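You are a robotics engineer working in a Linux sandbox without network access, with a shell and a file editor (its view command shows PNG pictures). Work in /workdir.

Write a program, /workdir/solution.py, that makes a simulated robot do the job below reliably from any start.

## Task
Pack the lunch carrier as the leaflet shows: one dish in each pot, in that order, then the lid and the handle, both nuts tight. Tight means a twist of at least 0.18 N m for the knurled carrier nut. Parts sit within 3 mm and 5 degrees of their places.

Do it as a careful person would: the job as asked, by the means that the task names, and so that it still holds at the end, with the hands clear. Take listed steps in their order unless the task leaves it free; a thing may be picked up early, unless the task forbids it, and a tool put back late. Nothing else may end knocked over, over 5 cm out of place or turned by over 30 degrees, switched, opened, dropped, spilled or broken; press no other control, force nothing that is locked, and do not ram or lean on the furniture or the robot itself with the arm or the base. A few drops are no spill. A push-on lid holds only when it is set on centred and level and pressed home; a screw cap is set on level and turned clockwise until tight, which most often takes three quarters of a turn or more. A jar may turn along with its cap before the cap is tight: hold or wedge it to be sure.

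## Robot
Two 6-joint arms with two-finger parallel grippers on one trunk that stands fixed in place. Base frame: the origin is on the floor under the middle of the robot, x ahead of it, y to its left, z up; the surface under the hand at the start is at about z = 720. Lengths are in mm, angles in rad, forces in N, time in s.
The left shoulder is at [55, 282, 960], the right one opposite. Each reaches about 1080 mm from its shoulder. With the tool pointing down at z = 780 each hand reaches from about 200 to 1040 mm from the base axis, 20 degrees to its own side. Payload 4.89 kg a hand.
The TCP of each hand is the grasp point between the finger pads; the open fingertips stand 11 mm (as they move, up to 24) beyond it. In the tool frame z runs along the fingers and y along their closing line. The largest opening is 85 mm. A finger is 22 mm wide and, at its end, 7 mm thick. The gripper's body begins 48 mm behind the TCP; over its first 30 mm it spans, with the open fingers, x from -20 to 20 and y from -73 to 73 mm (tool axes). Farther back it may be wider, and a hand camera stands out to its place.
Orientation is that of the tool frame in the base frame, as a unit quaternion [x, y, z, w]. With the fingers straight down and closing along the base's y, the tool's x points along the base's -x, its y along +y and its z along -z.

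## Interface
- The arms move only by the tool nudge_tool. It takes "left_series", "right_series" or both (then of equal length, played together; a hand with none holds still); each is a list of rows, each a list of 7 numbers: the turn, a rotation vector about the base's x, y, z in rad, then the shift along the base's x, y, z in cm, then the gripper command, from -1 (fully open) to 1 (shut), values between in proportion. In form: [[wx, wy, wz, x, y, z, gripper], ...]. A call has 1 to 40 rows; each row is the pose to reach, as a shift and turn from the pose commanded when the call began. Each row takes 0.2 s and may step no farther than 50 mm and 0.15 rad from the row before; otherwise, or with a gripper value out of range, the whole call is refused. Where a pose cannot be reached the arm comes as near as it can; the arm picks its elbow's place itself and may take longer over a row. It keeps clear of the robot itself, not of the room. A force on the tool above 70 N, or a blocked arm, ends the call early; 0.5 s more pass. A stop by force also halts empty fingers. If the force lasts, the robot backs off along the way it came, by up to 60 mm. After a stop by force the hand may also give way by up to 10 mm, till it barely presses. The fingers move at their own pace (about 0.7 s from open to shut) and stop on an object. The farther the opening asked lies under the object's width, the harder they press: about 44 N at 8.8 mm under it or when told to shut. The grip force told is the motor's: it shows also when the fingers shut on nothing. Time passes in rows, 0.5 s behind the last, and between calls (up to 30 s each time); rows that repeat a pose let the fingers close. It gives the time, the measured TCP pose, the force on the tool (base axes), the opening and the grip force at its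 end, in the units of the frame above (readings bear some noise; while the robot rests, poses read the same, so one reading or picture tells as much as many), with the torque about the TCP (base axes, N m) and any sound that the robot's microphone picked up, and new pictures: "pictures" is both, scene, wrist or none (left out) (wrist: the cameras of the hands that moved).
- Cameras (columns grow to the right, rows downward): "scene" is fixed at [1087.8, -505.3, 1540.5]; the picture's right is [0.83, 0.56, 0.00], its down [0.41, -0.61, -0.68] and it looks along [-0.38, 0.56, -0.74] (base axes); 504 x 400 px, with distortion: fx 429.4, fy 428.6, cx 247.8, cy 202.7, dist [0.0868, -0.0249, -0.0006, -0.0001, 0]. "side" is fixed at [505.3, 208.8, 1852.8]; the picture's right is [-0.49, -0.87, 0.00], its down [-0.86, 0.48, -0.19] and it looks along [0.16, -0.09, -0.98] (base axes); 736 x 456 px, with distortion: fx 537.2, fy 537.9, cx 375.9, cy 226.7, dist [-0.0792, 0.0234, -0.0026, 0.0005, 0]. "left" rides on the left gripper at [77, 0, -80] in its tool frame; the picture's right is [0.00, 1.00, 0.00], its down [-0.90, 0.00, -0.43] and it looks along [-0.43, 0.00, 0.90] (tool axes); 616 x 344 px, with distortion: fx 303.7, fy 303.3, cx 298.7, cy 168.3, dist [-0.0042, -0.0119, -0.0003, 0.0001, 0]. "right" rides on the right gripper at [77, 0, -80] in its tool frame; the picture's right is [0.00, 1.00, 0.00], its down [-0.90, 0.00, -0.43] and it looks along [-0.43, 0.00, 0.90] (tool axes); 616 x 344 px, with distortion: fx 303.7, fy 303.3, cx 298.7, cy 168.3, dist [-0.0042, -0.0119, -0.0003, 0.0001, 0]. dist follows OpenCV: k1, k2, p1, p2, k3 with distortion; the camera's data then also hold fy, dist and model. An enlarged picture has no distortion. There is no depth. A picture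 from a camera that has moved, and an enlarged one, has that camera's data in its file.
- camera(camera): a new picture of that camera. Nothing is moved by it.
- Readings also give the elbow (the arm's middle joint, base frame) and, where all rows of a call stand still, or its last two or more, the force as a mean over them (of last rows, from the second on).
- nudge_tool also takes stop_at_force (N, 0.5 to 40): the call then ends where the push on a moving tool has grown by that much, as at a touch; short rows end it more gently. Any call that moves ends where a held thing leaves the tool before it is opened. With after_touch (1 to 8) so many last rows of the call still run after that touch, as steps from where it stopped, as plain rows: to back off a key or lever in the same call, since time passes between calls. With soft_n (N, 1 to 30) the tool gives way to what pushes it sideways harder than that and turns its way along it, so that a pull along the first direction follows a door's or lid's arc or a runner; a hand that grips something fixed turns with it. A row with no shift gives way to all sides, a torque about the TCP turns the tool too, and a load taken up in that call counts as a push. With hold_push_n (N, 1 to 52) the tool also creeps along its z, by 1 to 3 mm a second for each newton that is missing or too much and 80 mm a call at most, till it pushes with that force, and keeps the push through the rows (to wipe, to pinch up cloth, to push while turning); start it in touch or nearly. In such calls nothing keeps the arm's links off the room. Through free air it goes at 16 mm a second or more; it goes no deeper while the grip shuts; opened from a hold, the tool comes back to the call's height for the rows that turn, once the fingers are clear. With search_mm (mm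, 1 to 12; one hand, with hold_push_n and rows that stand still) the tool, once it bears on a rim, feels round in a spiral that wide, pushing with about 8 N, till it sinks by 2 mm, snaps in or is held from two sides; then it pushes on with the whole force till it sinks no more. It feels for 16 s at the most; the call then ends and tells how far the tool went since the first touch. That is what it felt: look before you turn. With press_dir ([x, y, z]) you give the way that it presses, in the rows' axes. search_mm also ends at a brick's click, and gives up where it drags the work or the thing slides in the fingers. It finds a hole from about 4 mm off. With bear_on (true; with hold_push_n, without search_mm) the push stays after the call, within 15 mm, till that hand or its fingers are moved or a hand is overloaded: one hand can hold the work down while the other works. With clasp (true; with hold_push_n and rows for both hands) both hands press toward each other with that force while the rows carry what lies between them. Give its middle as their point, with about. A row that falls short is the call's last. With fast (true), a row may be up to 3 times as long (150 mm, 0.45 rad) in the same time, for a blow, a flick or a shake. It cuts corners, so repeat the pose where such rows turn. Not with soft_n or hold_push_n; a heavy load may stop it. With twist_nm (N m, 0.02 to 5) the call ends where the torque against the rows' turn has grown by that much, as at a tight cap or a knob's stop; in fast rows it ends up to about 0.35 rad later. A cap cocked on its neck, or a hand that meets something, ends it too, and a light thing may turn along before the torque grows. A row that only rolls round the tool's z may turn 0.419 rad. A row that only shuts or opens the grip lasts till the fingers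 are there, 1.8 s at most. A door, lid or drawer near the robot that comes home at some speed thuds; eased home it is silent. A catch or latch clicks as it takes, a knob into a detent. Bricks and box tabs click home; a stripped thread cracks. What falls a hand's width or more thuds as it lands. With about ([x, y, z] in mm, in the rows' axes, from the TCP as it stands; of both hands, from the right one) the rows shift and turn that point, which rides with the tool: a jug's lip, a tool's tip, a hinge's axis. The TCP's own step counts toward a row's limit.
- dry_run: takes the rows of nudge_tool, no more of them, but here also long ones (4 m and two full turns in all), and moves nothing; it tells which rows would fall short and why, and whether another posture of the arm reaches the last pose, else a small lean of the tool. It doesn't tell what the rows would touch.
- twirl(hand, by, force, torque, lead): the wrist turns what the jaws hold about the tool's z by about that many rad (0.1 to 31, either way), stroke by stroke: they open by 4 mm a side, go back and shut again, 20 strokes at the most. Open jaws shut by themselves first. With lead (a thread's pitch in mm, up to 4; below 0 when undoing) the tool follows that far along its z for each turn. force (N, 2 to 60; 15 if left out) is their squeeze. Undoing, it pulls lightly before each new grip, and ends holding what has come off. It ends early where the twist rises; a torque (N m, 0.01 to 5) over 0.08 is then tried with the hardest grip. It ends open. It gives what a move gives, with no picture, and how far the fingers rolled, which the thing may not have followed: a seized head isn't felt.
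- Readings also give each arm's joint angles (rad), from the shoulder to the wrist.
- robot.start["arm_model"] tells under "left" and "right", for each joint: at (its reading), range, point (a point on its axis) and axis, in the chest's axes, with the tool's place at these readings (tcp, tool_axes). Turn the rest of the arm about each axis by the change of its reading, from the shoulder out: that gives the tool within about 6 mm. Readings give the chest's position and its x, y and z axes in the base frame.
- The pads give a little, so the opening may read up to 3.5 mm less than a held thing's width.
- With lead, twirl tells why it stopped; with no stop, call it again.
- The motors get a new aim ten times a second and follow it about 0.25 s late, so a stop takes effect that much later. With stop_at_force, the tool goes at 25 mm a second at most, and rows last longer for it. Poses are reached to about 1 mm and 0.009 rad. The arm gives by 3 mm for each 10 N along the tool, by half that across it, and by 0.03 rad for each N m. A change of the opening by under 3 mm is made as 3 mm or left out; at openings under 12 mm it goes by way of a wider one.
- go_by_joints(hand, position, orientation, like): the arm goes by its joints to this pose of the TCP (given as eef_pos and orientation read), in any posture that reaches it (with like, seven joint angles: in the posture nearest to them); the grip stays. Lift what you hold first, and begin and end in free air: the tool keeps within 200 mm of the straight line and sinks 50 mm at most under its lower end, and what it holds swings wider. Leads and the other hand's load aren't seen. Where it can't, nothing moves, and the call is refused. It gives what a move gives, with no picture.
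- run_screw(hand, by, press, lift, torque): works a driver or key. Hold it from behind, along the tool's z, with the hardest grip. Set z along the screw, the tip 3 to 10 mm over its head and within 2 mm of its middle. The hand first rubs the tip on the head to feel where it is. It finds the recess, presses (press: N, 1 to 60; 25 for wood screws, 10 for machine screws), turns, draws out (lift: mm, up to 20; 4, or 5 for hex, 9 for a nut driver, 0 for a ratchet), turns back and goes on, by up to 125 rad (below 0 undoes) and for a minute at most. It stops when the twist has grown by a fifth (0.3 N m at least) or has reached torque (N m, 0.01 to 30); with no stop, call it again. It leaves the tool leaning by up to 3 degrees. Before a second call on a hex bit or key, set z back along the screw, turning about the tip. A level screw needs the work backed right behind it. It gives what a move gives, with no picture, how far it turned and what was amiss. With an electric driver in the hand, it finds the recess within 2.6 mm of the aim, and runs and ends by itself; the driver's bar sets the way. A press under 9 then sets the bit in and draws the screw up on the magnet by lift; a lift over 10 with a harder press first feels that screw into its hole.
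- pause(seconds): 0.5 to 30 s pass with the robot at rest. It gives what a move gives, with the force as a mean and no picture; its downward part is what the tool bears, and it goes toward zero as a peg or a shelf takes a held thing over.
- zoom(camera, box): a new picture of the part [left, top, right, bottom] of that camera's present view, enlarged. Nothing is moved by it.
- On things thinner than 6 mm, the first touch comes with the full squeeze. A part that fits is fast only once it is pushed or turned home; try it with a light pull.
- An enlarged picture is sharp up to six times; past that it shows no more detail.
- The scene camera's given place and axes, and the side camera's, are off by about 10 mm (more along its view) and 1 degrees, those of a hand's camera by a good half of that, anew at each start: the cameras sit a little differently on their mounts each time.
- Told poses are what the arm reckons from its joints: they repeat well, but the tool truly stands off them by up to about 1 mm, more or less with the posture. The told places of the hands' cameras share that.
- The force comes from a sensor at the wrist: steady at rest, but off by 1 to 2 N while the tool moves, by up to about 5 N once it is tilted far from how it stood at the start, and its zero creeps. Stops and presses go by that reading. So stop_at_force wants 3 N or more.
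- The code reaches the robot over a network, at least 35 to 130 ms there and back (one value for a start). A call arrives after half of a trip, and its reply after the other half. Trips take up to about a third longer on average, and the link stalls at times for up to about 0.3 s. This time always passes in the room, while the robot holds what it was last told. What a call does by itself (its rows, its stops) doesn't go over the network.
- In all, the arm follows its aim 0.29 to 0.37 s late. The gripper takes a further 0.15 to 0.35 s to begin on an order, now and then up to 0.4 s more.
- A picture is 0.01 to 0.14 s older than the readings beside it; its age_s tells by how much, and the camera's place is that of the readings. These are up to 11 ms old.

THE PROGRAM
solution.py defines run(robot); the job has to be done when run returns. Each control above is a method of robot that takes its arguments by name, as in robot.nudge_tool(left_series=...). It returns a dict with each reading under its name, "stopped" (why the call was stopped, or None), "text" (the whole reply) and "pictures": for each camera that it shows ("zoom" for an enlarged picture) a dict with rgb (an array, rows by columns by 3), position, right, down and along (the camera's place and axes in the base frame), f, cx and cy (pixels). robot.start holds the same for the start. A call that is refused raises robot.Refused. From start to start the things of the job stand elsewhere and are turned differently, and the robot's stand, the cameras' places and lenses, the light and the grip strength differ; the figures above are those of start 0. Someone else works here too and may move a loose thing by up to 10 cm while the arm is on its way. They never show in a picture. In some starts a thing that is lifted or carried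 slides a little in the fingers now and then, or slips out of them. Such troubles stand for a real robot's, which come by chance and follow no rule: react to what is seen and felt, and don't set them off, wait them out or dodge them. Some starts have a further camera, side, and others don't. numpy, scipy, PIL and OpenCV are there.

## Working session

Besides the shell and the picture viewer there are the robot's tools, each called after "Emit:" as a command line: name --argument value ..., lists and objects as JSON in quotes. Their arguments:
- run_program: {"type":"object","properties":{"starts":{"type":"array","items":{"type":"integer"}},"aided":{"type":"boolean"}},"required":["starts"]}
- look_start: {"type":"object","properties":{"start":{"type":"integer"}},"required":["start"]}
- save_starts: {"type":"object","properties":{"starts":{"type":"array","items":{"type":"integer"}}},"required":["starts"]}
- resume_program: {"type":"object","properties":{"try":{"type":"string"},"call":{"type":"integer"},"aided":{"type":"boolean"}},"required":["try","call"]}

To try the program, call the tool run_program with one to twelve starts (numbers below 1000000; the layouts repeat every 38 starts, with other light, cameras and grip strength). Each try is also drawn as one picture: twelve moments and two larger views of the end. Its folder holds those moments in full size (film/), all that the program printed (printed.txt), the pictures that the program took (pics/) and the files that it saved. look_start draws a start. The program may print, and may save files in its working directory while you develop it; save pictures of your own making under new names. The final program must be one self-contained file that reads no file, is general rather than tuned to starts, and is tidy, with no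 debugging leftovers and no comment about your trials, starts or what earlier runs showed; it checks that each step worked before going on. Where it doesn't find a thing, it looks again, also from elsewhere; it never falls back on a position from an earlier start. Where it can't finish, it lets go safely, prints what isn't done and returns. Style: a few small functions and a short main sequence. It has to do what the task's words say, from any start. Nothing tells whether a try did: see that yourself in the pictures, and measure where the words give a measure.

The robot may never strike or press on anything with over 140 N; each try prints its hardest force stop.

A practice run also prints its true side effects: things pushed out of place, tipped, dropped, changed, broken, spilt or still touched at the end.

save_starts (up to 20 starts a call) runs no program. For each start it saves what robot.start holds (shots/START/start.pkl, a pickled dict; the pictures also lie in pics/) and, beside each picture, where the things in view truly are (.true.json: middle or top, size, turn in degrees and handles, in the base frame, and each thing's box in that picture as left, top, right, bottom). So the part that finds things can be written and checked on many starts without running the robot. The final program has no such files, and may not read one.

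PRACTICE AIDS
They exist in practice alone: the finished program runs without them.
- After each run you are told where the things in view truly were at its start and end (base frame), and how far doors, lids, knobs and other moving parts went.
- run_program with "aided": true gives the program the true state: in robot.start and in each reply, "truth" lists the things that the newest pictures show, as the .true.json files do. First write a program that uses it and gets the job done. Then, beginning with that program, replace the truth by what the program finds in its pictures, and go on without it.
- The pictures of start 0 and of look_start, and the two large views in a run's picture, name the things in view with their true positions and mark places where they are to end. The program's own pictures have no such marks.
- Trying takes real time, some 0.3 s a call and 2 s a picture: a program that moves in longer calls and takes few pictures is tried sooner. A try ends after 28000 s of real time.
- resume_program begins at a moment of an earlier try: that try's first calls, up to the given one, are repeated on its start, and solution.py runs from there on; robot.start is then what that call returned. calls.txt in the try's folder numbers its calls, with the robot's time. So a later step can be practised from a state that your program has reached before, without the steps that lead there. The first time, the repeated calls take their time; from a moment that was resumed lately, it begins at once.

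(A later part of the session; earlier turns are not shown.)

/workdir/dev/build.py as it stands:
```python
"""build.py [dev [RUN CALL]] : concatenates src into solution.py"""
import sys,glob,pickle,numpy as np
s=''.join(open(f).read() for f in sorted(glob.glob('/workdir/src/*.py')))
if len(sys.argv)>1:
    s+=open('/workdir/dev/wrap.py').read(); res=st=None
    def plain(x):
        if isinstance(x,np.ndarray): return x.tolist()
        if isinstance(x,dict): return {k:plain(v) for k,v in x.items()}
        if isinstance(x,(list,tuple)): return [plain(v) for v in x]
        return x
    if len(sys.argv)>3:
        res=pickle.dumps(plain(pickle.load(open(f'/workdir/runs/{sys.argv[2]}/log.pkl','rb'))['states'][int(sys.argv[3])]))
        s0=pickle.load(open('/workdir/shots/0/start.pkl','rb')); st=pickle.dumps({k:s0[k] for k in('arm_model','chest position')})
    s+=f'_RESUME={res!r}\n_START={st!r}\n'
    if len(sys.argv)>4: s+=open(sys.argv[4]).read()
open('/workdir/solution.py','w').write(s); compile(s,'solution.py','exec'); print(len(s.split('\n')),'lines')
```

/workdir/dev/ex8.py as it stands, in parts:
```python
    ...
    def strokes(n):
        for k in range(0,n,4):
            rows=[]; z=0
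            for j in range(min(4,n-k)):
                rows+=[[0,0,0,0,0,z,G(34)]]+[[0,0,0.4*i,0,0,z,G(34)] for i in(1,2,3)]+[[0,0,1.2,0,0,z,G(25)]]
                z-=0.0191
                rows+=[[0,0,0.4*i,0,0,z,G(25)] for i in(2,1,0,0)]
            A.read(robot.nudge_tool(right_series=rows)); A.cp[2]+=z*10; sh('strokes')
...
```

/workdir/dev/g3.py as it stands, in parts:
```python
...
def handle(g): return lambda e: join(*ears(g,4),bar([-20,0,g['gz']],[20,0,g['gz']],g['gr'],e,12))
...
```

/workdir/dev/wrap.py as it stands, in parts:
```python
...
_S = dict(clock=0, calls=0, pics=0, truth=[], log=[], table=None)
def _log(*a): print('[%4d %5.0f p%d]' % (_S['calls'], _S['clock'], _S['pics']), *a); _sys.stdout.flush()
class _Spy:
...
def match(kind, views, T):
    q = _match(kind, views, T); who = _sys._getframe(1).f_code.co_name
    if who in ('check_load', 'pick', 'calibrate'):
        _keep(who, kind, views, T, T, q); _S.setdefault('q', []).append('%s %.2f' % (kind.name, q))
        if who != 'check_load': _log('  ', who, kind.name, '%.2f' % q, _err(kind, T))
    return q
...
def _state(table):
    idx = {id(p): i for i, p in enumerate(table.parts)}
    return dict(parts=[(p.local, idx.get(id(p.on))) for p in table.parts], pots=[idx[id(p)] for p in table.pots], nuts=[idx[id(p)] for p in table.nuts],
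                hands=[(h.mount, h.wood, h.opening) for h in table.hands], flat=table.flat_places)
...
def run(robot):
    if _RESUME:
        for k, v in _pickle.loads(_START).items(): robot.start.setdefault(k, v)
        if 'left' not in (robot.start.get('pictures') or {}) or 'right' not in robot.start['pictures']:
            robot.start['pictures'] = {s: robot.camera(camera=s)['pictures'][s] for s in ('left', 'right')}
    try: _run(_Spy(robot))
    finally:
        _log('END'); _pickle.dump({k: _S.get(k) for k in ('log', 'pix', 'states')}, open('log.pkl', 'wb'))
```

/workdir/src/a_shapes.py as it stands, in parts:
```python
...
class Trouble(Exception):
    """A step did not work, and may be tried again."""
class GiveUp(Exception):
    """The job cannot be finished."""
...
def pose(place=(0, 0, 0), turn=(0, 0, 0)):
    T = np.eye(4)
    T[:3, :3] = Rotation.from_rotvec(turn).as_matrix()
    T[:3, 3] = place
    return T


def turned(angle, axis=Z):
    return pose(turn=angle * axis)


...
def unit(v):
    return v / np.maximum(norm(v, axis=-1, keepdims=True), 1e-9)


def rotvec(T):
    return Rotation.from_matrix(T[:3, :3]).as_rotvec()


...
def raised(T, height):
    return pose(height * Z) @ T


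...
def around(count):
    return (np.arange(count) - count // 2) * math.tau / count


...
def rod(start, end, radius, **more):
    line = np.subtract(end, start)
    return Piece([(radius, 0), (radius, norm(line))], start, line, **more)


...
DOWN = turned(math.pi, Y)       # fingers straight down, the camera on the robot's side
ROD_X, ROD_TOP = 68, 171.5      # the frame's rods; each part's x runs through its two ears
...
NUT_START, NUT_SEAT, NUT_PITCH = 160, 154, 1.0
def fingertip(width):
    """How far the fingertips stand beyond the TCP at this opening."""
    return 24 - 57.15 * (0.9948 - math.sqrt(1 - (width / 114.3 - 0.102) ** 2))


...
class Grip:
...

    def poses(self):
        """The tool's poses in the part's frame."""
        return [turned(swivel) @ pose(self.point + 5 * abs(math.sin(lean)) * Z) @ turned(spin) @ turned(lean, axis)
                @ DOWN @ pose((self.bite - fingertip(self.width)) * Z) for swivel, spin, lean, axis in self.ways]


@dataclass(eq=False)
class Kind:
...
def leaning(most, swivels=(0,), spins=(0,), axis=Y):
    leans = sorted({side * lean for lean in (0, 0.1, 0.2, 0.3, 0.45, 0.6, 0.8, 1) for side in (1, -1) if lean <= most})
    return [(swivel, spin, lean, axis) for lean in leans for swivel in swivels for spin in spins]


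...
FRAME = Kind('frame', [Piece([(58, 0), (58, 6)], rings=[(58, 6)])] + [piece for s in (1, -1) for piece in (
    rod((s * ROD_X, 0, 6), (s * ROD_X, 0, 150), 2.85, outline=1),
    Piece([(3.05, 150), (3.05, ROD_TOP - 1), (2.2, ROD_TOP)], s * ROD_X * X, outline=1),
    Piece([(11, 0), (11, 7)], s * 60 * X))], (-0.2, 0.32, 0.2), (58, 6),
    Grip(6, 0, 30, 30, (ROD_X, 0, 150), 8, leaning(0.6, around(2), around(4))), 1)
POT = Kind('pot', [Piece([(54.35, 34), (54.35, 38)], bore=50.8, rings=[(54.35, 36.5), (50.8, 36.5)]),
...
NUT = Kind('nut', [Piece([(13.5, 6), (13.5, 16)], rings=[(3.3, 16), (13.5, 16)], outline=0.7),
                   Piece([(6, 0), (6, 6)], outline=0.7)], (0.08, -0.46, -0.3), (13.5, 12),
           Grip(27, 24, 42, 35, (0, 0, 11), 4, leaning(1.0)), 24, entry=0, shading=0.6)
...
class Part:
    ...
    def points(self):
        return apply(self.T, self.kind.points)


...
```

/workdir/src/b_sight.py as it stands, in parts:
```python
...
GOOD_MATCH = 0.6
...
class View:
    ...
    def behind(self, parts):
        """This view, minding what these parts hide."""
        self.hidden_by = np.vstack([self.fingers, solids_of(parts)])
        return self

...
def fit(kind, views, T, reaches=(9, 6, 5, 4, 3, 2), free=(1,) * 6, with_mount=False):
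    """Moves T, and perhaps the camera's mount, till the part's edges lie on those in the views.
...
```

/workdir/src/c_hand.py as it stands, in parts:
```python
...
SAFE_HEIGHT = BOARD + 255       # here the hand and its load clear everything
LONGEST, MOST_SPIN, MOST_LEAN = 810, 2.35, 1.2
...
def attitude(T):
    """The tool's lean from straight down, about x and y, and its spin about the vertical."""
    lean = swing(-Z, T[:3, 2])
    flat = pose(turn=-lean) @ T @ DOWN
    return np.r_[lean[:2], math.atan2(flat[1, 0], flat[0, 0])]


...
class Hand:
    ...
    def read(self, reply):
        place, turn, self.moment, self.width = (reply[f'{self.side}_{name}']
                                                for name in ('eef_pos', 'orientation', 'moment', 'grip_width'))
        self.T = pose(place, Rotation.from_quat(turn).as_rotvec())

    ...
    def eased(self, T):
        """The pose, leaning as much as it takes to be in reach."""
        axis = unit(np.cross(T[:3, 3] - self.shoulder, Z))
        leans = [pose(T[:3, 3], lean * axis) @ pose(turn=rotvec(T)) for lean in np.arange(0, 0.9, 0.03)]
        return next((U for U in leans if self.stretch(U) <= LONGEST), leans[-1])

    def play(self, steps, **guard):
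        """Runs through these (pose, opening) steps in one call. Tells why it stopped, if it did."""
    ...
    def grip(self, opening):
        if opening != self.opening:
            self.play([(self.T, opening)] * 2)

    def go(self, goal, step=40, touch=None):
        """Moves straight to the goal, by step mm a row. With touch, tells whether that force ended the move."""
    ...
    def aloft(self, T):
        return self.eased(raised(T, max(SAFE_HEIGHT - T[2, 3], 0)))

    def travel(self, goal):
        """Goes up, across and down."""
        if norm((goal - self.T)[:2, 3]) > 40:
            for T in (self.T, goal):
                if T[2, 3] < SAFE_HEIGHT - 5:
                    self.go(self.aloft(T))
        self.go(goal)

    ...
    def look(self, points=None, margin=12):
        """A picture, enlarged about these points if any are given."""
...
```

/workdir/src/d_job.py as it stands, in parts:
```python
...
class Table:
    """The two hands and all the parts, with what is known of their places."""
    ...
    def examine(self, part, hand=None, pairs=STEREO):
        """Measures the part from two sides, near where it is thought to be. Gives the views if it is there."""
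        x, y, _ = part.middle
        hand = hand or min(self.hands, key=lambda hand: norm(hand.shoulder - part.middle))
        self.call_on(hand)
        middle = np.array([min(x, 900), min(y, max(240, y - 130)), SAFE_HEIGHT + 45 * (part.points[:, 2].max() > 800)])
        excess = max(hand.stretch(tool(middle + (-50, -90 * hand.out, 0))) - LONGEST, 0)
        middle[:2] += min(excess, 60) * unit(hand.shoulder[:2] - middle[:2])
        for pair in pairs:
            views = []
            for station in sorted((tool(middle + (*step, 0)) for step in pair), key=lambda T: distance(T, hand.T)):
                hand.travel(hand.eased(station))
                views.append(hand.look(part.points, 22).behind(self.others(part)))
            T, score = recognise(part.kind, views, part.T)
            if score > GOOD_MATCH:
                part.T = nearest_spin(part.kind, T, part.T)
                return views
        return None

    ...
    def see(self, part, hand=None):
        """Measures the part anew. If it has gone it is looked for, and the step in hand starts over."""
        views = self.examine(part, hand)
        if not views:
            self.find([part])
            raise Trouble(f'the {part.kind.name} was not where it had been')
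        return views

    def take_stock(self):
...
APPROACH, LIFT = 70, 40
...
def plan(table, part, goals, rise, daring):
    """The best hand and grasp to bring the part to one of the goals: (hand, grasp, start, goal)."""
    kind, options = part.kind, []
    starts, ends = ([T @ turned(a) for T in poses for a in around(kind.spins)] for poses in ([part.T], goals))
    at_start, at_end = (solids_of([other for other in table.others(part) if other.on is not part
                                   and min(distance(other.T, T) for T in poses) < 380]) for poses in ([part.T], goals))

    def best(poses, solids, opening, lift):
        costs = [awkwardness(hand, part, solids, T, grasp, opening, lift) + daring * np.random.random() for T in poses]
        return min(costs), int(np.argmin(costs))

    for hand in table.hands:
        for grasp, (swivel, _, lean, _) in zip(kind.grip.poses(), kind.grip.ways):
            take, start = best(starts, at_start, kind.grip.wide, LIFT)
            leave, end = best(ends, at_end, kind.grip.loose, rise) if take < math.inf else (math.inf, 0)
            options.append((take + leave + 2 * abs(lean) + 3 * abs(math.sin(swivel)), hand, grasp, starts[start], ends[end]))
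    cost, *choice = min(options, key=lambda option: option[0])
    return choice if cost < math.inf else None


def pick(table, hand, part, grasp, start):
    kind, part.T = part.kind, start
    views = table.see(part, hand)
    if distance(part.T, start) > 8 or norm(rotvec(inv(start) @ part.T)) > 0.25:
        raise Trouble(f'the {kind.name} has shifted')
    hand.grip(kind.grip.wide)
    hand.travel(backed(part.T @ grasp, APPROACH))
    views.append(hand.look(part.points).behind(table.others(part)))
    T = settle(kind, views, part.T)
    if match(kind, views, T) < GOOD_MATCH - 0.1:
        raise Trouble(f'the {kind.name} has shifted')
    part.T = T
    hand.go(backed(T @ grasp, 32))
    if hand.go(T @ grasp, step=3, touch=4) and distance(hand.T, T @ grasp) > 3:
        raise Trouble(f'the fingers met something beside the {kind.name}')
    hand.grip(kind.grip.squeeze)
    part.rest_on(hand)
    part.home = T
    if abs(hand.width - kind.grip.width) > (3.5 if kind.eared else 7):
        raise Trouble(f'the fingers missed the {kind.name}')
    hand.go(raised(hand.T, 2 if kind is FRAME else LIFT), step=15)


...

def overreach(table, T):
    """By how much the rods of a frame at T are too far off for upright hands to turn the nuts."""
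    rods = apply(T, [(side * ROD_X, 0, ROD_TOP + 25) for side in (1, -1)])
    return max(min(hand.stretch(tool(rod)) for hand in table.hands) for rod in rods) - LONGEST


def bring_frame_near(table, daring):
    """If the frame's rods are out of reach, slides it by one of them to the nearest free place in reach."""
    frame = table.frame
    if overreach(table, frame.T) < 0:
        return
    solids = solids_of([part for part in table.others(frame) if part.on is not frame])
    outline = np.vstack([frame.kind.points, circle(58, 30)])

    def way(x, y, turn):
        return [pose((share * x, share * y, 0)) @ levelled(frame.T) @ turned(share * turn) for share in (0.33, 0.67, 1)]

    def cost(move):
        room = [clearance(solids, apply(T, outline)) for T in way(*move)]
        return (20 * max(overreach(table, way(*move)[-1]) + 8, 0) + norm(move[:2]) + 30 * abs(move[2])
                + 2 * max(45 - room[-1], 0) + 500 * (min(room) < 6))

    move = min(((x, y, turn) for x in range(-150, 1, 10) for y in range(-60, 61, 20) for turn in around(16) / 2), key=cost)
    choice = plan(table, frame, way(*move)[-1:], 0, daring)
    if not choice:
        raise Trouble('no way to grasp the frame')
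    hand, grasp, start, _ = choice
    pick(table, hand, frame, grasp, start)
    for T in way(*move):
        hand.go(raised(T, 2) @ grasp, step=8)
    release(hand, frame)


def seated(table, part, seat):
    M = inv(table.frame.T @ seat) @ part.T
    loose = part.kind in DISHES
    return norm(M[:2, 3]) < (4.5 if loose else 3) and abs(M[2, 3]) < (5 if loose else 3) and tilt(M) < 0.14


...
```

```bash
cd /workdir && python - <<'EOF'
import re
p='src/d_job.py'; s=open(p).read()
a=s.index('def overreach('); b=s.index('def seated(')
s=s[:a]+s[b:]
s=s.replace("    bring_frame_near(table, daring)\n","")
s=s.replace("hand.go(raised(hand.T, 2 if kind is FRAME else LIFT), step=15)","hand.go(raised(hand.T, LIFT), step=15)")
s=s.replace("middle = np.array([min(x, 900), min(y, max(240, y - 130)), SAFE_HEIGHT + 45 * (part.points[:, 2].max() > 800)])",
"middle = np.array([min(x, 900), min(y, max(240, y - 130)), SAFE_HEIGHT + 45.0 * (part.points[:, 2].max() > 800)])")
s=s.replace("for grasp, (swivel, _, lean, _) in zip(kind.grip.poses(), kind.grip.ways):","for grasp, (swivel, _, lean, _) in zip(kind.grip.poses(), kind.grip.ways):")
open(p,'w').write(s)
p='src/a_shapes.py'; s=open(p).read()
s=s.replace("""(-0.2, 0.32, 0.2), (58, 6),
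    Grip(6, 0, 30, 30, (ROD_X, 0, 150), 8, leaning(0.6, around(2), around(4))), 1)""","""(-0.2, 0.32, 0.2), (58, 6), None, 1)""")
open(p,'w').write(s)
p='dev/wrap.py'; s=open(p).read()
s=s.replace("def _log(*a): print('[%4d %5.0f p%d]' % (_S['calls'], _S['clock'], _S['pics']), *a); _sys.stdout.flush()",
"""_F = open('log.txt', 'w'); _print = print
def _log(*a): _print('[%4d %5.0f p%d]' % (_S['calls'], _S['clock'], _S['pics']), *a, file=_F); _F.flush()
def print(*a): _log('>>>', *a); _print('[%d]' % _S['calls'], *a)""")
s=s.replace("_log('END');","print('END %.0f s' % _S['clock']);")
open(p,'w').write(s)
EOF
cat > src/e_nuts.py <<'EOF'


# ---------------------------------------------------------------- turning the nuts

STROKE = 0.6                # the fingers clear the handle within this angle, either way
SNUG, TIGHT = 0.1, 0.24     # twists in N m


def turning_grasp(table, nut):
    """The hand and grasp that make the strokes most upright, if possible with the camera away from the handle."""
    options, leans = [], np.linspace(-0.4, 0.4, 21)
    for hand in table.hands:
        for spin in around(2):
            hidden = math.cos(spin) * nut.local[0, 3] > 0
            for x in leans:
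                for y in leans:
                    grasp = NUT.grip.pose(0, spin, math.hypot(x, y), unit(x * X + y * Y))
                    strain = max(hand.strain(raised(nut.T @ turned(a) @ grasp, 10)) for a in (-STROKE, 0, STROKE))
                    options.append((strain + 60 * abs(x) + 25 * abs(y) + hidden, hand, grasp))
    cost, hand, grasp = min(options, key=lambda option: option[0])
    if cost == math.inf:
        raise GiveUp('a nut is out of reach')
    return hand, grasp


class Turner:
    """A hand about a nut on its rod, turning it in short strokes."""

    def __init__(self, table, nut):
        self.table, self.nut = table, nut
        nut.local = pose(nut.local[:3, 3])
        self.hand, self.grasp = turning_grasp(table, nut)
        table.see(table.frame, self.hand)
        self.hand.grip(NUT.grip.loose)
        self.centre(30)
        if self.hand.go(self.at(0, 5), step=4, touch=4) or self.hand.go(self.at(0), step=2, touch=4):
            raise Trouble('the fingers met something beside the nut')
        self.centre()

    def at(self, angle, lift=0):
        return raised(self.nut.T @ turned(angle) @ self.grasp, lift)

    def centre(self, lift=0):
        """Measures the nut from both ends of the stroke, and takes the frame to stand where the nut shows it."""
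        hand, nut, frame, views = self.hand, self.nut, self.table.frame, []
        for angle in (-STROKE, STROKE):
            hand.travel(hand.eased(self.at(angle, lift)))
            views.append(hand.look(nut.points, 8).behind([self.table.handle]))
        T = fit(NUT, views, nut.T, (6, 5, 4, 3, 2, 2), (0, 0, 0, 1, 1, 1))
        if match(NUT, views, T) < GOOD_MATCH - 0.1:
            raise Trouble('the nut is not where it had been')
        frame.T = pose((T - nut.T)[:3, 3] * (1, 1, 0)) @ frame.T
        nut.T = T

    def take_hold(self, opening):
        loose = NUT.grip.loose
        self.hand.grip(loose)
        self.hand.go(self.at(STROKE))
        self.hand.grip(opening)
        if abs(self.hand.width - NUT.grip.width) > 2.5:
            raise Trouble('the fingers missed the nut')

    def stroke(self):
        """One light stroke. Tells whether the nut came to bear."""
        self.take_hold(NUT.grip.squeeze)
        angles = np.linspace(STROKE, -STROKE, 10)[1:]
        stopped = self.hand.play([(self.at(a, (a - STROKE) / math.tau * NUT_PITCH), NUT.grip.squeeze) for a in angles],
                                 twist_nm=SNUG)
        done = STROKE - self.angle()
        self.nut.T = raised(self.nut.T, -done / math.tau * NUT_PITCH)
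        self.hand.grip(NUT.grip.loose)
        return done, stopped

    def angle(self):
        return rotvec(self.hand.T @ inv(self.at(0)))[2]

    def twist(self):
        self.hand.play([(self.hand.T, self.hand.opening)] * 5)
        return self.hand.moment[2]

    def leave(self):
        self.hand.grip(NUT.grip.loose)
        self.hand.go(raised(self.hand.T, 20), step=10)
        self.hand.go(self.hand.aloft(self.hand.T))
EOF
python - <<'EOF'
p='/workdir/src/a_shapes.py'; s=open(p).read()
a=s.index("    def poses(self):"); b=s.index("@dataclass(eq=False)")
s=s[:a]+'''    def pose(self, swivel, spin, lean, axis):
        """The tool's pose in the part's frame."""
        return (turned(swivel) @ pose(self.point + 5 * abs(math.sin(lean)) * Z) @ turned(spin) @ turned(lean, axis)
                @ DOWN @ pose((self.bite - fingertip(self.width)) * Z))


'''+s[b:]
open(p,'w').write(s)
p='/workdir/src/d_job.py'; s=open(p).read()
s=s.replace("""        for grasp, (swivel, _, lean, _) in zip(kind.grip.poses(), kind.grip.ways):
""","""        for swivel, spin, lean, axis in kind.grip.ways:
            grasp = kind.grip.pose(swivel, spin, lean, axis)
""")
open(p,'w').write(s)
EOF
cat > dev/x1.py <<'EOF'

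def _tr():
    return [(t['name'].split()[-1], t['centre'], t['yaw'], t['tilt']) for t in _S['truth'] if t['name'].split()[-1] in ('nut', 'handle', 'frame', 'lid')]
def _run(robot):
    table = Table(robot); table.take_stock()
    def centre(t):
        a = t.nut.T; t.centre(); _log('centre', t.nut.T[:3, 3], 'd', (t.nut.T - a)[:3, 3], 'local', t.nut.local[:3, 3], _tr())
    def down(nut, turns):
        t = Turner(table, nut); _log('VISIT', t.hand.side, attitude(t.at(0)), nut.T[:3, 3], nut.local[:3, 3], _tr()); total = 0; k = 0
        while total < turns * math.tau:
            d, st = t.stroke(); total += d; k += 1
            _log('  stroke %.2f turns %.2f' % (d, total / math.tau), bool(st), _S['last'][t.hand.side + '_wrist_force'])
            if st: break
            if k % 3 == 0: centre(t)
        centre(t); return t
    def curve(t, limit, step=0.08, sign=1):
        for rep in range(8):
            t.hand.grip(NUT.grip.loose); t.hand.go(t.at(sign * STROKE)); z0 = t.twist(); t.hand.grip(0); z1 = t.twist(); out = []
            for a in np.arange(step, 1.21, step):
                t.hand.play([(t.at(sign * (STROKE - a)), 0)] * 5); out.append(round(t.hand.moment[2] - z0, 2))
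                if abs(out[-1]) > limit: break
            later = [round(t.twist() - z0, 2) for _ in range(2)]
            _log('curve zero %.2f %.2f' % (z0, z1), *out, 'later', *later, 'F', _S['last'][t.hand.side + '_wrist_force'], 'w', t.hand.width)
            t.hand.grip(NUT.grip.loose); centre(t)
            if abs(out[-1]) > limit or sign < 0: return
    a, b = table.nuts
    down(a, 4.9).leave()
    t = down(b, 7); curve(t, 0.1); t.leave()
    t = down(a, 3); curve(t, 0.22); t.leave()
    t = Turner(table, b); curve(t, 0.22); t.leave()
    t = Turner(table, a); curve(t, 0.22); curve(t, 0.22); t.leave()
    _S['states'] = {_S['calls']: _state(table)}
EOF
python dev/build.py dev 012_start0 631 dev/x1.py; sed -n 628,640p runs/012_start0/calls.txt | cut -c1-150
```

```text
1198 lines
628 952.8 s nudge_tool
629 952.9 s zoom
630 954.9 s nudge_tool
631 955.0 s zoom
632 959.0 s nudge_tool
```

Emit:
resume_program --try "012_start0" --call 632 --aided true

```text
start 0: the program crashed; ended at 2064 s after 655 calls; force stops 0; side effects: none; picture: runs/013_start0/film.png
truly, at the start (base frame, mm): lunch carrier frame middle [749.0, 70.0, 816.0], turned -88.0 degrees; carrier pot middle [783.0, 250.0, 749.0], turned -148.0 degrees; thick corn cake middle [707.0, -240.0, 744.0], turned 49.0 degrees; carrier pot middle [620.0, 240.0, 749.0], turned -88.0 degrees; pork patty middle [765.0, -319.0, 745.0], turned -88.0 degrees; carrier pot middle [822.0, 459.0, 749.0], turned -49.0 degrees; green sauce tub middle [603.0, -225.0, 744.0], turned 177.0 degrees; carrier pot middle [579.0, 438.0, 749.0], turned 82.0 degrees; little caramel flan middle [597.0, -304.0, 742.0], turned -23.0 degrees; carrier lid middle [634.0, -99.0, 744.0], turned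 -88.0 degrees; carrier handle middle [614.0, 65.0, 760.0], turned -88.0 degrees; knurled carrier nut middle [819.0, -49.0, 738.0], turned -160.0 degrees; knurled carrier nut middle [833.0, -151.0, 738.0], turned -48.0 degrees; green serving mat middle [713.0, -276.0, 732.0], turned -88.0 degrees; lunch board middle [699.0, 68.0, 725.0], turned -88.0 degrees
truly, at the end (base frame, mm): lunch carrier frame middle [737.0, 77.0, 816.0], turned -109.0 degrees; carrier pot middle [736.0, 78.0, 755.0], turned 70.0 degrees; thick corn cake middle [735.0, 78.0, 752.0], turned -4.0 degrees; carrier pot middle [737.0, 78.0, 788.0], turned -109.0 degrees; pork patty middle [735.0, 77.0, 786.0], turned -73.0 degrees; carrier pot middle [736.0, 77.0, 822.0], turned -109.0 degrees; green sauce tub middle [736.0, 78.0, 820.0], turned 77.0 degrees; carrier pot middle [737.0, 77.0, 856.0], turned -110.0 degrees; little caramel flan middle [735.0, 76.0, 853.0], turned -45.0 degrees; carrier lid middle [736.0, 78.0, 885.0], turned -109.0 degrees; carrier handle middle [737.0, 78.0, 910.0], turned -109.0 degrees; knurled carrier nut middle [760.0, 142.0, 891.0], turned -92.0 degrees; knurled carrier nut middle [715.0, 13.0, 892.0], turned 26.0 degrees; lunch board middle [699.0, 68.0, 725.0], turned -88.0 degrees; green serving mat middle [713.0, -276.0, 732.0], turned -88.0 degrees
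[653] END 2064 s
Traceback (most recent call last):
  File "solution.py", line 1161, in run
    try: _run(_Spy(robot))
         ~~~~^^^^^^^^^^^^^
  File "solution.py", line 1196, in _run
    t = Turner(table, a); curve(t, 0.22); curve(t, 0.22); t.leave()
  File "solution.py", line 1010, in __init__
    table.see(table.frame, self.hand)
    ~~~~~~~~~^^^^^^^^^^^^^^^^^^^^^^^^
  File "solution.py", line 759, in see
    raise Trouble(f'the {part.kind.name} was not where it had been')
<run_path>.Trouble: the frame was not where it had been
```

```bash
cd /workdir && sed "s/np.float64//g; s/'//g" runs/013_start0/log.txt | grep -v "  stroke 1.[12]. .*False" | cut -c1-330
```

```text
[   4   965 p2]  see frame left match 0.93 [749.   70.7 730.3] yaw -87.7 tilt 0.0 ERR [0.  0.7 0. ] yaw 0.3 tilt 0.0 0.1s
[  16   983 p6] VISIT left [-0.    0.    1.61] [751.09   2.46 888.71] [ 68.17  -0.48 158.46] [(frame, [749.0, 70.0, 816.0], -88.0, 0), (lid, [749.0, 70.0, 886.0], -87.0, 0), (handle, [749.0, 71.0, 910.0], -88.0, 0), (nut, [747.0, 138.0, 898.0], 110.0, 0), (nut, [751.0, 2.0, 898.0], 47.0, 0)]
[  32  1013 p8] centre [750.65   2.11 887.9 ] d [-0.45 -0.35 -0.24] local [ 68.17  -0.48 157.65] [(frame, [749.0, 70.0, 816.0], -88.0, 0), (lid, [749.0, 70.0, 886.0], -88.0, 0), (handle, [749.0, 71.0, 910.0], -88.0, 0), (nut, [747.0, 138.0, 898.0], 110.0, 0), (nut, [751.0, 2.0, 897.0], -156.0, 0)]
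[  48  1041 p10] centre [750.65   2.1  887.23] d [ 0.01 -0.01 -0.1 ] local [ 68.17  -0.48 156.98] [(frame, [749.0, 70.0, 816.0], -89.0, 0), (lid, [748.0, 69.0, 886.0], -89.0, 0), (handle, [757.0, 69.0, 912.0], -89.0, 15), (nut, [747.0, 138.0, 898.0], 110.0, 0), (nut, [750.0, 2.0, 896.0], 5.0, 0)]
[  64  1070 p12] centre [751.46   1.94 886.99] d [ 0.81 -0.16  0.34] local [ 68.17  -0.48 156.74] [(frame, [749.0, 70.0, 816.0], -88.0, 0), (lid, [749.0, 69.0, 886.0], -88.0, 0), (handle, [757.0, 69.0, 912.0], -88.0, 14), (nut, [747.0, 138.0, 898.0], 110.0, 0), (nut, [751.0, 2.0, 896.0], 161.0, 0)]
[  80  1102 p14] centre [751.64   1.82 886.52] d [ 0.18 -0.12  0.1 ] local [ 68.17  -0.48 156.27] [(frame, [749.0, 69.0, 816.0], -88.0, 0), (lid, [749.0, 69.0, 886.0], -88.0, 0), (handle, [749.0, 69.0, 910.0], -88.0, 0), (nut, [747.0, 137.0, 898.0], 110.0, 0), (nut, [751.0, 1.0, 895.0], -35.0, 0)]
[  96  1131 p16] centre [752.42   1.96 885.54] d [ 0.78  0.14 -0.41] local [ 68.17  -0.48 155.29] [(frame, [750.0, 69.0, 816.0], -88.0, 0), (lid, [749.0, 69.0, 886.0], -88.0, 0), (handle, [750.0, 69.0, 910.0], -88.0, 0), (nut, [747.0, 137.0, 898.0], 111.0, 0), (nut, [752.0, 1.0, 895.0], 123.0, 0)]
[ 112  1159 p18] centre [752.64   1.13 885.16] d [ 0.21 -0.84  0.19] local [ 68.17  -0.48 154.91] [(frame, [750.0, 69.0, 816.0], -88.0, 0), (lid, [749.0, 68.0, 886.0], -88.0, 0), (handle, [750.0, 68.0, 910.0], -88.0, 0), (nut, [747.0, 137.0, 898.0], 111.0, 0), (nut, [752.0, 1.0, 894.0], -82.0, 0)]
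[ 128  1188 p20] centre [753.25   1.16 884.49] d [ 0.62  0.03 -0.09] local [ 68.17  -0.48 154.24] [(frame, [750.0, 69.0, 816.0], -88.0, 0), (lid, [750.0, 68.0, 886.0], -88.0, 0), (handle, [750.0, 68.0, 910.0], -88.0, 0), (nut, [747.0, 137.0, 898.0], 111.0, 0), (nut, [753.0, 1.0, 894.0], 71.0, 0)]
[ 144  1219 p22] centre [753.81   1.19 884.11] d [0.56 0.03 0.2 ] local [ 68.17  -0.48 153.86] [(frame, [750.0, 69.0, 816.0], -87.0, 0), (lid, [750.0, 68.0, 886.0], -87.0, 0), (handle, [750.0, 68.0, 910.0], -87.0, 0), (nut, [747.0, 137.0, 898.0], 111.0, 0), (nut, [753.0, 1.0, 893.0], -126.0, 0)]
[ 156  1239 p24] centre [754.55   1.43 883.68] d [ 0.74  0.25 -0.05] local [ 68.17  -0.48 153.43] [(frame, [751.0, 69.0, 816.0], -87.0, 0), (lid, [750.0, 68.0, 886.0], -87.0, 0), (handle, [751.0, 68.0, 910.0], -87.0, 0), (nut, [747.0, 137.0, 898.0], 112.0, 0), (nut, [754.0, 1.0, 893.0], 96.0, 0)]
[ 162  1249 p26]  see frame left match 0.87 [750.9  69.4 729.4] yaw -87.4 tilt 0.0 ERR [-0.1  0.4 -0.8] yaw -0.4 tilt 0.0 0.1s
[ 173  1267 p30] VISIT left [-0.   -0.   -1.53] [747.38 136.9  888.83] [-68.    -0.83 159.43] [(frame, [751.0, 69.0, 816.0], -87.0, 0), (lid, [750.0, 68.0, 886.0], -87.0, 0), (handle, [751.0, 68.0, 910.0], -87.0, 0), (nut, [747.0, 137.0, 898.0], 112.0, 0), (nut, [754.0, 1.0, 893.0], 96.0, 0)]
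[ 189  1295 p32] centre [747.55 137.26 888.06] d [ 0.17  0.36 -0.21] local [-68.    -0.83 158.65] [(frame, [751.0, 69.0, 816.0], -87.0, 0), (lid, [750.0, 69.0, 886.0], -87.0, 0), (handle, [751.0, 69.0, 910.0], -87.0, 0), (nut, [747.0, 137.0, 897.0], -94.0, 0), (nut, [754.0, 1.0, 893.0], 96.0, 0)]
[ 205  1325 p34] centre [747.79 137.9  887.74] d [0.24 0.64 0.26] local [-68.    -0.83 158.34] [(frame, [751.0, 70.0, 816.0], -88.0, 0), (lid, [750.0, 69.0, 886.0], -88.0, 0), (handle, [751.0, 69.0, 910.0], -88.0, 0), (nut, [748.0, 137.0, 896.0], 63.0, 0), (nut, [753.0, 2.0, 893.0], 96.0, 0)]
[ 221  1354 p36] centre [748.15 138.04 886.91] d [ 0.36  0.13 -0.26] local [-68.    -0.83 157.51] [(frame, [751.0, 70.0, 816.0], -88.0, 0), (lid, [750.0, 69.0, 886.0], -88.0, 0), (handle, [751.0, 69.0, 910.0], -88.0, 0), (nut, [748.0, 138.0, 896.0], -143.0, 0), (nut, [753.0, 2.0, 893.0], 96.0, 0)]
[ 237  1383 p38] centre [748.72 138.47 886.42] d [0.57 0.43 0.08] local [-68.    -0.83 157.02] [(frame, [751.0, 70.0, 816.0], -88.0, 0), (lid, [750.0, 70.0, 886.0], -88.0, 0), (handle, [751.0, 70.0, 910.0], -88.0, 0), (nut, [749.0, 138.0, 895.0], 12.0, 0), (nut, [753.0, 2.0, 893.0], 95.0, 0)]
[ 253  1412 p40] centre [748.77 138.61 885.6 ] d [ 0.05  0.14 -0.25] local [-68.    -0.83 156.2 ] [(frame, [750.0, 71.0, 816.0], -89.0, 0), (lid, [750.0, 70.0, 886.0], -89.0, 0), (handle, [751.0, 70.0, 910.0], -89.0, 0), (nut, [749.0, 139.0, 895.0], 165.0, 0), (nut, [752.0, 3.0, 893.0], 95.0, 0)]
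[ 269  1442 p42] centre [748.79 138.94 885.06] d [0.02 0.33 0.04] local [-68.    -0.83 155.66] [(frame, [750.0, 71.0, 816.0], -89.0, 0), (lid, [750.0, 70.0, 886.0], -89.0, 0), (handle, [751.0, 70.0, 910.0], -89.0, 0), (nut, [749.0, 139.0, 894.0], -35.0, 0), (nut, [752.0, 3.0, 893.0], 95.0, 0)]
[ 285  1472 p44] centre [749.06 139.39 884.7 ] d [0.27 0.45 0.21] local [-68.    -0.83 155.3 ] [(frame, [750.0, 71.0, 816.0], -89.0, 0), (lid, [750.0, 71.0, 886.0], -89.0, 0), (handle, [751.0, 71.0, 910.0], -89.0, 0), (nut, [749.0, 139.0, 894.0], 119.0, 0), (nut, [751.0, 3.0, 893.0], 95.0, 0)]
[ 301  1501 p46] centre [749.48 139.57 884.24] d [0.42 0.18 0.11] local [-68.    -0.83 154.84] [(frame, [750.0, 71.0, 816.0], -89.0, 0), (lid, [750.0, 71.0, 886.0], -89.0, 0), (handle, [751.0, 71.0, 910.0], -89.0, 0), (nut, [749.0, 139.0, 893.0], -86.0, 0), (nut, [751.0, 3.0, 893.0], 94.0, 0)]
[ 317  1529 p48] centre [750.23 140.24 883.81] d [0.75 0.67 0.15] local [-68.    -0.83 154.41] [(frame, [750.0, 72.0, 816.0], -90.0, 0), (lid, [750.0, 72.0, 886.0], -90.0, 0), (handle, [751.0, 72.0, 910.0], -90.0, 0), (nut, [750.0, 140.0, 892.0], 68.0, 0), (nut, [751.0, 4.0, 893.0], 94.0, 0)]
[ 333  1559 p50] centre [750.79 140.37 883.28] d [0.56 0.12 0.04] local [-68.    -0.83 153.88] [(frame, [750.0, 72.0, 816.0], -90.0, 0), (lid, [750.0, 72.0, 886.0], -90.0, 0), (handle, [751.0, 72.0, 910.0], -90.0, 0), (nut, [751.0, 140.0, 892.0], -138.0, 0), (nut, [750.0, 4.0, 893.0], 93.0, 0)]
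[ 344  1583 p50]    stop left stopped in row 5 (left hand): the torque grew by the amount  [750.9, 140.0, 912.9] [-0.3, -0.4, -0.1] 26.5 []
[ 345  1585 p50]   stroke 0.48 turns 6.18 True [0.3, -0.7, -0.3]
[ 349  1590 p52] centre [751.11 140.8  882.61] d [ 0.32  0.43 -0.22] local [-68.    -0.83 153.21] [(frame, [750.0, 73.0, 816.0], -90.0, 0), (lid, [750.0, 73.0, 886.0], -90.0, 1), (handle, [751.0, 74.0, 911.0], -90.0, 1), (nut, [751.0, 141.0, 891.0], 57.0, 0), (nut, [750.0, 5.0, 893.0], 93.0, 0)]
[ 370  1626 p52] curve zero 0.02 0.05 0.01 0.07 0.07 0.07 0.08 0.08 0.09 0.08 0.07 0.08 0.1 0.07 0.07 0.06 0.07 later 0.05 0.05 F [2.0, 1.2, 3.2] w 26.5
[ 375  1632 p54] centre [751.38 141.03 882.61] d [0.27 0.24 0.01] local [-68.    -0.83 153.21] [(frame, [750.0, 73.0, 816.0], -91.0, 0), (lid, [750.0, 74.0, 886.0], -90.0, 1), (handle, [750.0, 74.0, 910.0], -90.0, 1), (nut, [751.0, 141.0, 891.0], -13.0, 0), (nut, [749.0, 5.0, 893.0], 93.0, 0)]
[ 384  1648 p54] curve zero 0.01 -0.02 0.06 0.08 0.11 later 0.08 0.04 F [-1.2, -0.9, 3.1] w 25.8
[ 389  1654 p56] centre [751.97 141.6  882.7 ] d [0.59 0.57 0.08] local [-68.    -0.83 153.29] [(frame, [750.0, 73.0, 816.0], -91.0, 0), (lid, [750.0, 74.0, 886.0], -91.0, 1), (handle, [750.0, 74.0, 910.0], -91.0, 1), (nut, [752.0, 141.0, 891.0], -23.0, 0), (nut, [749.0, 5.0, 893.0], 92.0, 0)]
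[ 395  1662 p58]  see frame left match 0.79 [750.5  73.8 729.8] yaw -91.3 tilt 0.0 ERR [ 0.5  0.8 -0.4] yaw -0.3 tilt 0.0 0.7s
[ 406  1679 p62] VISIT left [ 0.   -0.    1.55] [749.04   5.73 883.72] [ 68.17  -0.48 153.87] [(frame, [750.0, 73.0, 816.0], -91.0, 0), (lid, [750.0, 74.0, 886.0], -91.0, 1), (handle, [750.0, 74.0, 910.0], -91.0, 1), (nut, [752.0, 141.0, 891.0], -23.0, 0), (nut, [749.0, 5.0, 893.0], 92.0, 0)]
[ 422  1711 p64] centre [748.94   5.46 883.17] d [-0.1  -0.26  0.02] local [ 68.17  -0.48 153.32] [(frame, [750.0, 73.0, 816.0], -91.0, 0), (lid, [749.0, 74.0, 886.0], -91.0, 0), (handle, [750.0, 74.0, 910.0], -91.0, 0), (nut, [752.0, 141.0, 891.0], -23.0, 0), (nut, [749.0, 5.0, 892.0], -112.0, 0)]
[ 425  1718 p64]    stop left stopped in row 9 (left hand): the torque grew by the amount  [749.1, 5.5, 913.8] [-0.1, 0.4, 0.3] 25.8 []
[ 426  1720 p64]   stroke 0.94 turns 0.72 True [0.0, 0.5, 0.4]
[ 430  1724 p66] centre [749.56   5.75 882.69] d [ 0.62  0.28 -0.33] local [ 68.17  -0.48 152.84] [(frame, [751.0, 73.0, 816.0], -91.0, 0), (lid, [750.0, 73.0, 886.0], -91.0, 0), (handle, [751.0, 74.0, 910.0], -91.0, 0), (nut, [752.0, 141.0, 891.0], -22.0, 0), (nut, [749.0, 5.0, 892.0], -156.0, 0)]
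[ 451  1761 p66] curve zero 0.00 0.01 0.04 0.04 0.07 0.05 0.07 0.05 0.08 0.06 0.07 0.08 0.06 0.07 0.07 0.06 0.05 later 0.05 0.04 F [-2.6, 2.8, 3.2] w 26.5
[ 456  1767 p68] centre [750.07   5.95 882.87] d [0.51 0.2  0.18] local [ 68.17  -0.48 153.02] [(frame, [751.0, 74.0, 816.0], -91.0, 0), (lid, [750.0, 74.0, 886.0], -91.0, 0), (handle, [751.0, 74.0, 910.0], -91.0, 0), (nut, [752.0, 142.0, 891.0], -22.0, 0), (nut, [750.0, 6.0, 892.0], 133.0, 0)]
[ 477  1803 p68] curve zero 0.00 0.00 0.05 0.07 0.06 0.06 0.07 0.05 0.09 0.06 0.08 0.07 0.06 0.11 0.09 0.07 0.08 later 0.09 0.09 F [-1.1, -0.3, -4.9] w 25.8
[ 482  1809 p70] centre [750.6    6.15 882.56] d [ 0.53  0.2  -0.31] local [ 68.17  -0.48 152.71] [(frame, [752.0, 74.0, 816.0], -91.0, 0), (lid, [751.0, 74.0, 885.0], -91.0, 0), (handle, [751.0, 74.0, 910.0], -91.0, 0), (nut, [753.0, 142.0, 891.0], -22.0, 0), (nut, [750.0, 6.0, 892.0], 69.0, 0)]
[ 496  1834 p70] curve zero 0.00 0.01 0.07 0.08 0.05 0.07 0.08 0.08 0.11 0.27 later 0.23 0.17 F [0.5, 1.6, 4.8] w 25.8
[ 501  1840 p72] centre [750.79   5.23 882.37] d [ 0.19 -0.92 -0.19] local [ 68.17  -0.48 152.52] [(frame, [755.0, 72.0, 816.0], -94.0, 0), (lid, [754.0, 72.0, 885.0], -94.0, 0), (handle, [755.0, 73.0, 910.0], -94.0, 0), (nut, [760.0, 140.0, 891.0], -25.0, 0), (nut, [751.0, 5.0, 892.0], 42.0, 0)]
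[ 507  1850 p74]  see frame left match 0.85 [755.2  73.1 729.8] yaw -93.9 tilt 0.0 ERR [ 0.2  1.1 -0.4] yaw 0.1 tilt 0.0 0.3s
[ 539  1904 p78] curve zero -0.01 -0.01 0.1 0.1 0.14 0.14 0.15 0.16 0.18 0.19 0.19 0.2 0.19 0.17 0.19 0.17 0.18 later 0.15 0.14 F [-0.5, -3.7, 5.8] w 26.5
[ 544  1910 p80] centre [759.07 140.63 882.31] d [-0.61 -0.   -0.27] local [-68.    -0.83 152.49] [(frame, [745.0, 74.0, 816.0], -102.0, 0), (lid, [743.0, 74.0, 885.0], -102.0, 0), (handle, [744.0, 74.0, 910.0], -102.0, 0), (nut, [759.0, 140.0, 891.0], -81.0, 0), (nut, [730.0, 8.0, 892.0], 34.0, 0)]
[ 554  1928 p80] curve zero 0.01 -0.02 0.07 0.14 0.2 0.24 later 0.17 0.15 F [-0.3, 0.2, -3.5] w 25.8
[ 559  1936 p82] centre [759.79 142.01 882.52] d [0.72 1.38 0.21] local [-68.    -0.83 152.7 ] [(frame, [737.0, 77.0, 816.0], -109.0, 0), (lid, [736.0, 78.0, 885.0], -109.0, 0), (handle, [737.0, 78.0, 910.0], -109.0, 0), (nut, [760.0, 142.0, 891.0], -92.0, 0), (nut, [715.0, 13.0, 892.0], 26.0, 0)]
[ 565  1944 p84]  see frame left match 0.54 [741.3  78.3 733.4] yaw 1.6 tilt 0.0 ERR [4.3 1.3 3.2] yaw -69.4 tilt 0.0 0.6s
[ 569  1948 p86]  see frame left match 0.51 [738.1  75.1 745. ] yaw -102.3 tilt 0.0 ERR [ 1.1 -1.9 14.8] yaw 6.7 tilt 0.0 0.5s
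[ 585  1970 p93]  see frame left match 0.55 [732.   79.6 735.9] yaw 0.5 tilt 0.0 ERR [-5.   2.6  5.7] yaw -70.5 tilt 0.0 0.5s
[ 589  1974 p95]  see frame left match 0.52 [725.6 110.8 739.7] yaw 9.3 tilt 0.0 ERR [-11.4  33.8   9.5] yaw -61.7 tilt 0.0 0.5s
[ 594  1981 p97]  see frame right match 0.30 [725.1 -42.8 728.7] yaw -82.0 tilt 0.0 ERR [ -11.9 -119.8   -1.5] yaw 27.0 tilt 0.0 0.5s
[ 598  1985 p99]  see frame right match 0.10 [ 688.4 -126.6  735.7] yaw 0.7 tilt 0.0 ERR [ -48.6 -203.6    5.5] yaw -70.3 tilt 0.0 0.5s
[ 603  1993 p101]  see frame left match 0.47 [691.2  71.2 746.6] yaw 67.0 tilt 0.0 ERR [-45.8  -5.8  16.3] yaw -4.0 tilt 0.0 0.5s
[ 619  2016 p108]  see frame left match 0.59 [734.7  76.2 732. ] yaw -1.4 tilt 0.0 ERR [-2.3 -0.8  1.7] yaw -72.4 tilt 0.0 0.5s
[ 623  2020 p110]  see frame left match 0.53 [727.6 105.2 734.1] yaw 9.2 tilt 0.0 ERR [-9.4 28.2  3.8] yaw -61.8 tilt 0.0 0.5s
[ 628  2028 p112]  see frame right match 0.34 [747.2 -46.2 728.1] yaw 0.5 tilt 0.0 ERR [  10.2 -123.2   -2.2] yaw -70.5 tilt 0.0 0.5s
[ 632  2032 p114]  see frame right match 0.29 [748.2 -16.8 765.3] yaw -35.3 tilt 0.0 ERR [ 11.2 -93.8  35. ] yaw 73.7 tilt 0.0 0.5s
[ 637  2040 p116]  see frame left match 0.50 [697.3  65.7 730.2] yaw -21.6 tilt 4.2 ERR [-38.5 -17.5  -0.3] yaw 87.4 tilt 4.2 0.5s
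[ 653  2064 p123]  see frame left match 0.69 [748.2  71.1 722.9] yaw -9.0 tilt 5.1 ERR [ 3.9 -8.1 -7.7] yaw -80.0 tilt 5.1 0.5s
[ 653  2064 p123] >>> END 2064 s
```

```bash
cd /workdir
cat > src/e_nuts.py <<'EOF'


# ---------------------------------------------------------------- turning the nuts

STROKE = 0.5                # the fingers clear the handle within this angle, either way
SNUG, TIGHT = 0.13, 0.3     # twists in N m


class Turner:
    """A hand at a nut on its rod. It turns the nut in short strokes, and holds it in between."""

    def __init__(self, table, hand, nut):
        self.handle, self.hand, self.nut = table.handle, hand, nut
        nut.local = pose(nut.local[:3, 3]) @ turned(math.pi * (nut.local[0, 3] > 0))
        leans = [x * X + y * Y for x in np.linspace(-0.3, 0.3, 21) for y in np.linspace(-0.4, 0, 14)]
        self.grasp = self.leaning(min(leans, key=self.awkwardness))

    @staticmethod
    def leaning(lean):
        return NUT.grip.pose(0, 0, norm(lean), unit(lean))

    def awkwardness(self, lean):
        stretch = max(self.hand.stretch(self.nut.T @ turned(a) @ self.leaning(lean)) for a in (-STROKE, 0, STROKE))
        return max(stretch + 5 - LONGEST, 0) + norm(lean * (60, 30, 0))

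    def at(self, angle, lift=0):
        return raised(self.nut.T @ turned(angle) @ self.grasp, lift)

    def centre(self, lift=0):
        """Measures the nut from both ends of the stroke."""
        hand, nut, views = self.hand, self.nut, []
        hand.grip(NUT.grip.loose)
        for angle in (-STROKE, STROKE):
            hand.travel(hand.eased(self.at(angle, lift)))
            views.append(hand.look(nut.points, 8).behind([self.handle]))
        T = fit(NUT, views, nut.T, (6, 5, 4, 3, 2, 2), (0, 0, 0, 1, 1, 1))
        if match(NUT, views, T) < GOOD_MATCH - 0.1:
            raise Trouble('the nut is not where it had been')
        nut.T = T

    def arrive(self):
        self.centre(30)
        self.hand.go(self.at(0, 20))
        if self.hand.go(self.at(0), step=3, touch=4):
            raise Trouble('the fingers met something beside the nut')
        self.centre()
        self.take_hold(NUT.grip.squeeze)

    def take_hold(self, opening):
        self.hand.grip(NUT.grip.loose)
        self.hand.go(self.at(STROKE))
        self.hand.grip(opening)
        if abs(self.hand.width - NUT.grip.width) > 2.5:
            raise Trouble('the fingers missed the nut')

    def on_thread(self, angle):
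        return self.at(angle, (angle - STROKE) / math.tau * NUT_PITCH)

    def stroke(self):
        """One light stroke. Tells whether the nut came to bear."""
        self.take_hold(NUT.grip.squeeze)
        steps = [(self.on_thread(a), self.hand.opening) for a in np.linspace(STROKE, -STROKE, 9)[1:]]
        stopped = self.hand.play(steps, twist_nm=SNUG)
        if not stopped:
            self.nut.T = raised(self.nut.T, -2 * STROKE / math.tau * NUT_PITCH)
        return bool(stopped)

    def twist_at(self, angle):
        self.hand.play([(self.on_thread(angle), self.hand.opening)] * 5)
        return self.hand.moment[2]
EOF
cat > dev/x1.py <<'EOF'

def _tr():
    return [(t['name'].split()[-1], t['centre'], t['yaw'], t['tilt']) for t in _S['truth'] if t['name'].split()[-1] in ('nut', 'handle', 'frame')]
def _run(robot):
    table = Table(robot); table.take_stock(); table.see(table.frame)
    def centre(t):
        a = t.nut.T; t.centre(); _log('centre', t.hand.side, t.nut.T[:3, 3], 'd', (t.nut.T - a)[:3, 3], 'z %.1f' % t.nut.local[2, 3], _tr()); t.take_hold(NUT.grip.squeeze)
    def curve(t, limit, step=0.05, sign=1, reps=6):
        for rep in range(reps):
            t.hand.grip(NUT.grip.loose); t.hand.go(t.at(sign * STROKE)); z0 = t.twist_at(sign * STROKE); t.hand.grip(0); z1 = t.twist_at(sign * STROKE); out = []
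            for a in np.arange(step, 1.01, step):
                out.append(round(t.twist_at(sign * (STROKE - a)) - z0, 2))
                if abs(out[-1]) > limit: break
            later = [round(t.twist_at(sign * (STROKE - a)) - z0, 2) for _ in range(2)]
            _log('curve', t.hand.side, 'zero %.2f %.2f' % (z0, z1), *out, 'later', *later, 'F', _S['last'][t.hand.side + '_wrist_force'], 'w', t.hand.width)
            centre(t)
            if abs(out[-1]) > limit or sign < 0: return
    ts = [Turner(table, h, n) for h, n in zip(table.hands, sorted(table.nuts, key=lambda n: -n.T[1, 3]))]
    for t in ts: _log('arrive', attitude(t.at(0))); t.arrive(); _log(t.nut.local[:3, 3], _tr())
    run = list(ts)
    for k in range(50):
        for t in list(run):
            st = t.stroke()
            if st: run.remove(t); _log('snug', t.hand.side, k)
            if st or k % 8 == 7: centre(t)
        if not run: break
    _S['states'] = {_S['calls']: _state(table)}; _log('STATE')
    for limit in (0.15, 0.3, 0.3):
        for t in ts: curve(t, limit)
    _S['states'][_S['calls']] = _state(table); _log('STATE')
    curve(ts[0], 2, 0.03, -1)
    curve(ts[1], 1.5, 0.04, reps=3)
EOF
python dev/build.py dev 012_start0 631 dev/x1.py
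```

```text
1184 lines
```

Emit:
resume_program --try "012_start0" --call 632 --aided true

```text
start 0: the program ran to its end; ended at 2434 s after 842 calls; force stops 0; side effects: carrier nut0 is still touched; carrier nut1 is still touched; picture: runs/014_start0/film.png
truly, at the start (base frame, mm): lunch carrier frame middle [749.0, 70.0, 816.0], turned -88.0 degrees; carrier pot middle [783.0, 250.0, 749.0], turned -148.0 degrees; thick corn cake middle [707.0, -240.0, 744.0], turned 49.0 degrees; carrier pot middle [620.0, 240.0, 749.0], turned -88.0 degrees; pork patty middle [765.0, -319.0, 745.0], turned -88.0 degrees; carrier pot middle [822.0, 459.0, 749.0], turned -49.0 degrees; green sauce tub middle [603.0, -225.0, 744.0], turned 177.0 degrees; carrier pot middle [579.0, 438.0, 749.0], turned 82.0 degrees; little caramel flan middle [597.0, -304.0, 742.0], turned -23.0 degrees; carrier lid middle [634.0, -99.0, 744.0], turned -88.0 degrees; carrier handle middle [614.0, 65.0, 760.0], turned -88.0 degrees; knurled carrier nut middle [819.0, -49.0, 738.0], turned -160.0 degrees; knurled carrier nut middle [833.0, -151.0, 738.0], turned -48.0 degrees; green serving mat middle [713.0, -276.0, 732.0], turned -88.0 degrees; lunch board middle [699.0, 68.0, 725.0], turned -88.0 degrees
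truly, at the end (base frame, mm): lunch carrier frame middle [757.0, 73.0, 816.0], turned -85.0 degrees; carrier pot middle [757.0, 73.0, 754.0], turned 95.0 degrees; carrier pot middle [758.0, 73.0, 788.0], turned -85.0 degrees; carrier pot middle [757.0, 73.0, 822.0], turned -85.0 degrees; carrier pot middle [757.0, 72.0, 856.0], turned -85.0 degrees; carrier lid middle [756.0, 72.0, 885.0], turned -85.0 degrees; carrier handle middle [756.0, 73.0, 910.0], turned -85.0 degrees; knurled carrier nut middle [751.0, 141.0, 891.0], turned -14.0 degrees; knurled carrier nut middle [763.0, 5.0, 891.0], turned -124.0 degrees; lunch board middle [699.0, 69.0, 725.0], turned -88.0 degrees; lunch carrier leaflet middle [1070.0, 93.0, 853.0], turned -104.0 degrees; green serving mat middle [713.0, -276.0, 732.0], turned -88.0 degrees
[840] END 2434 s
```

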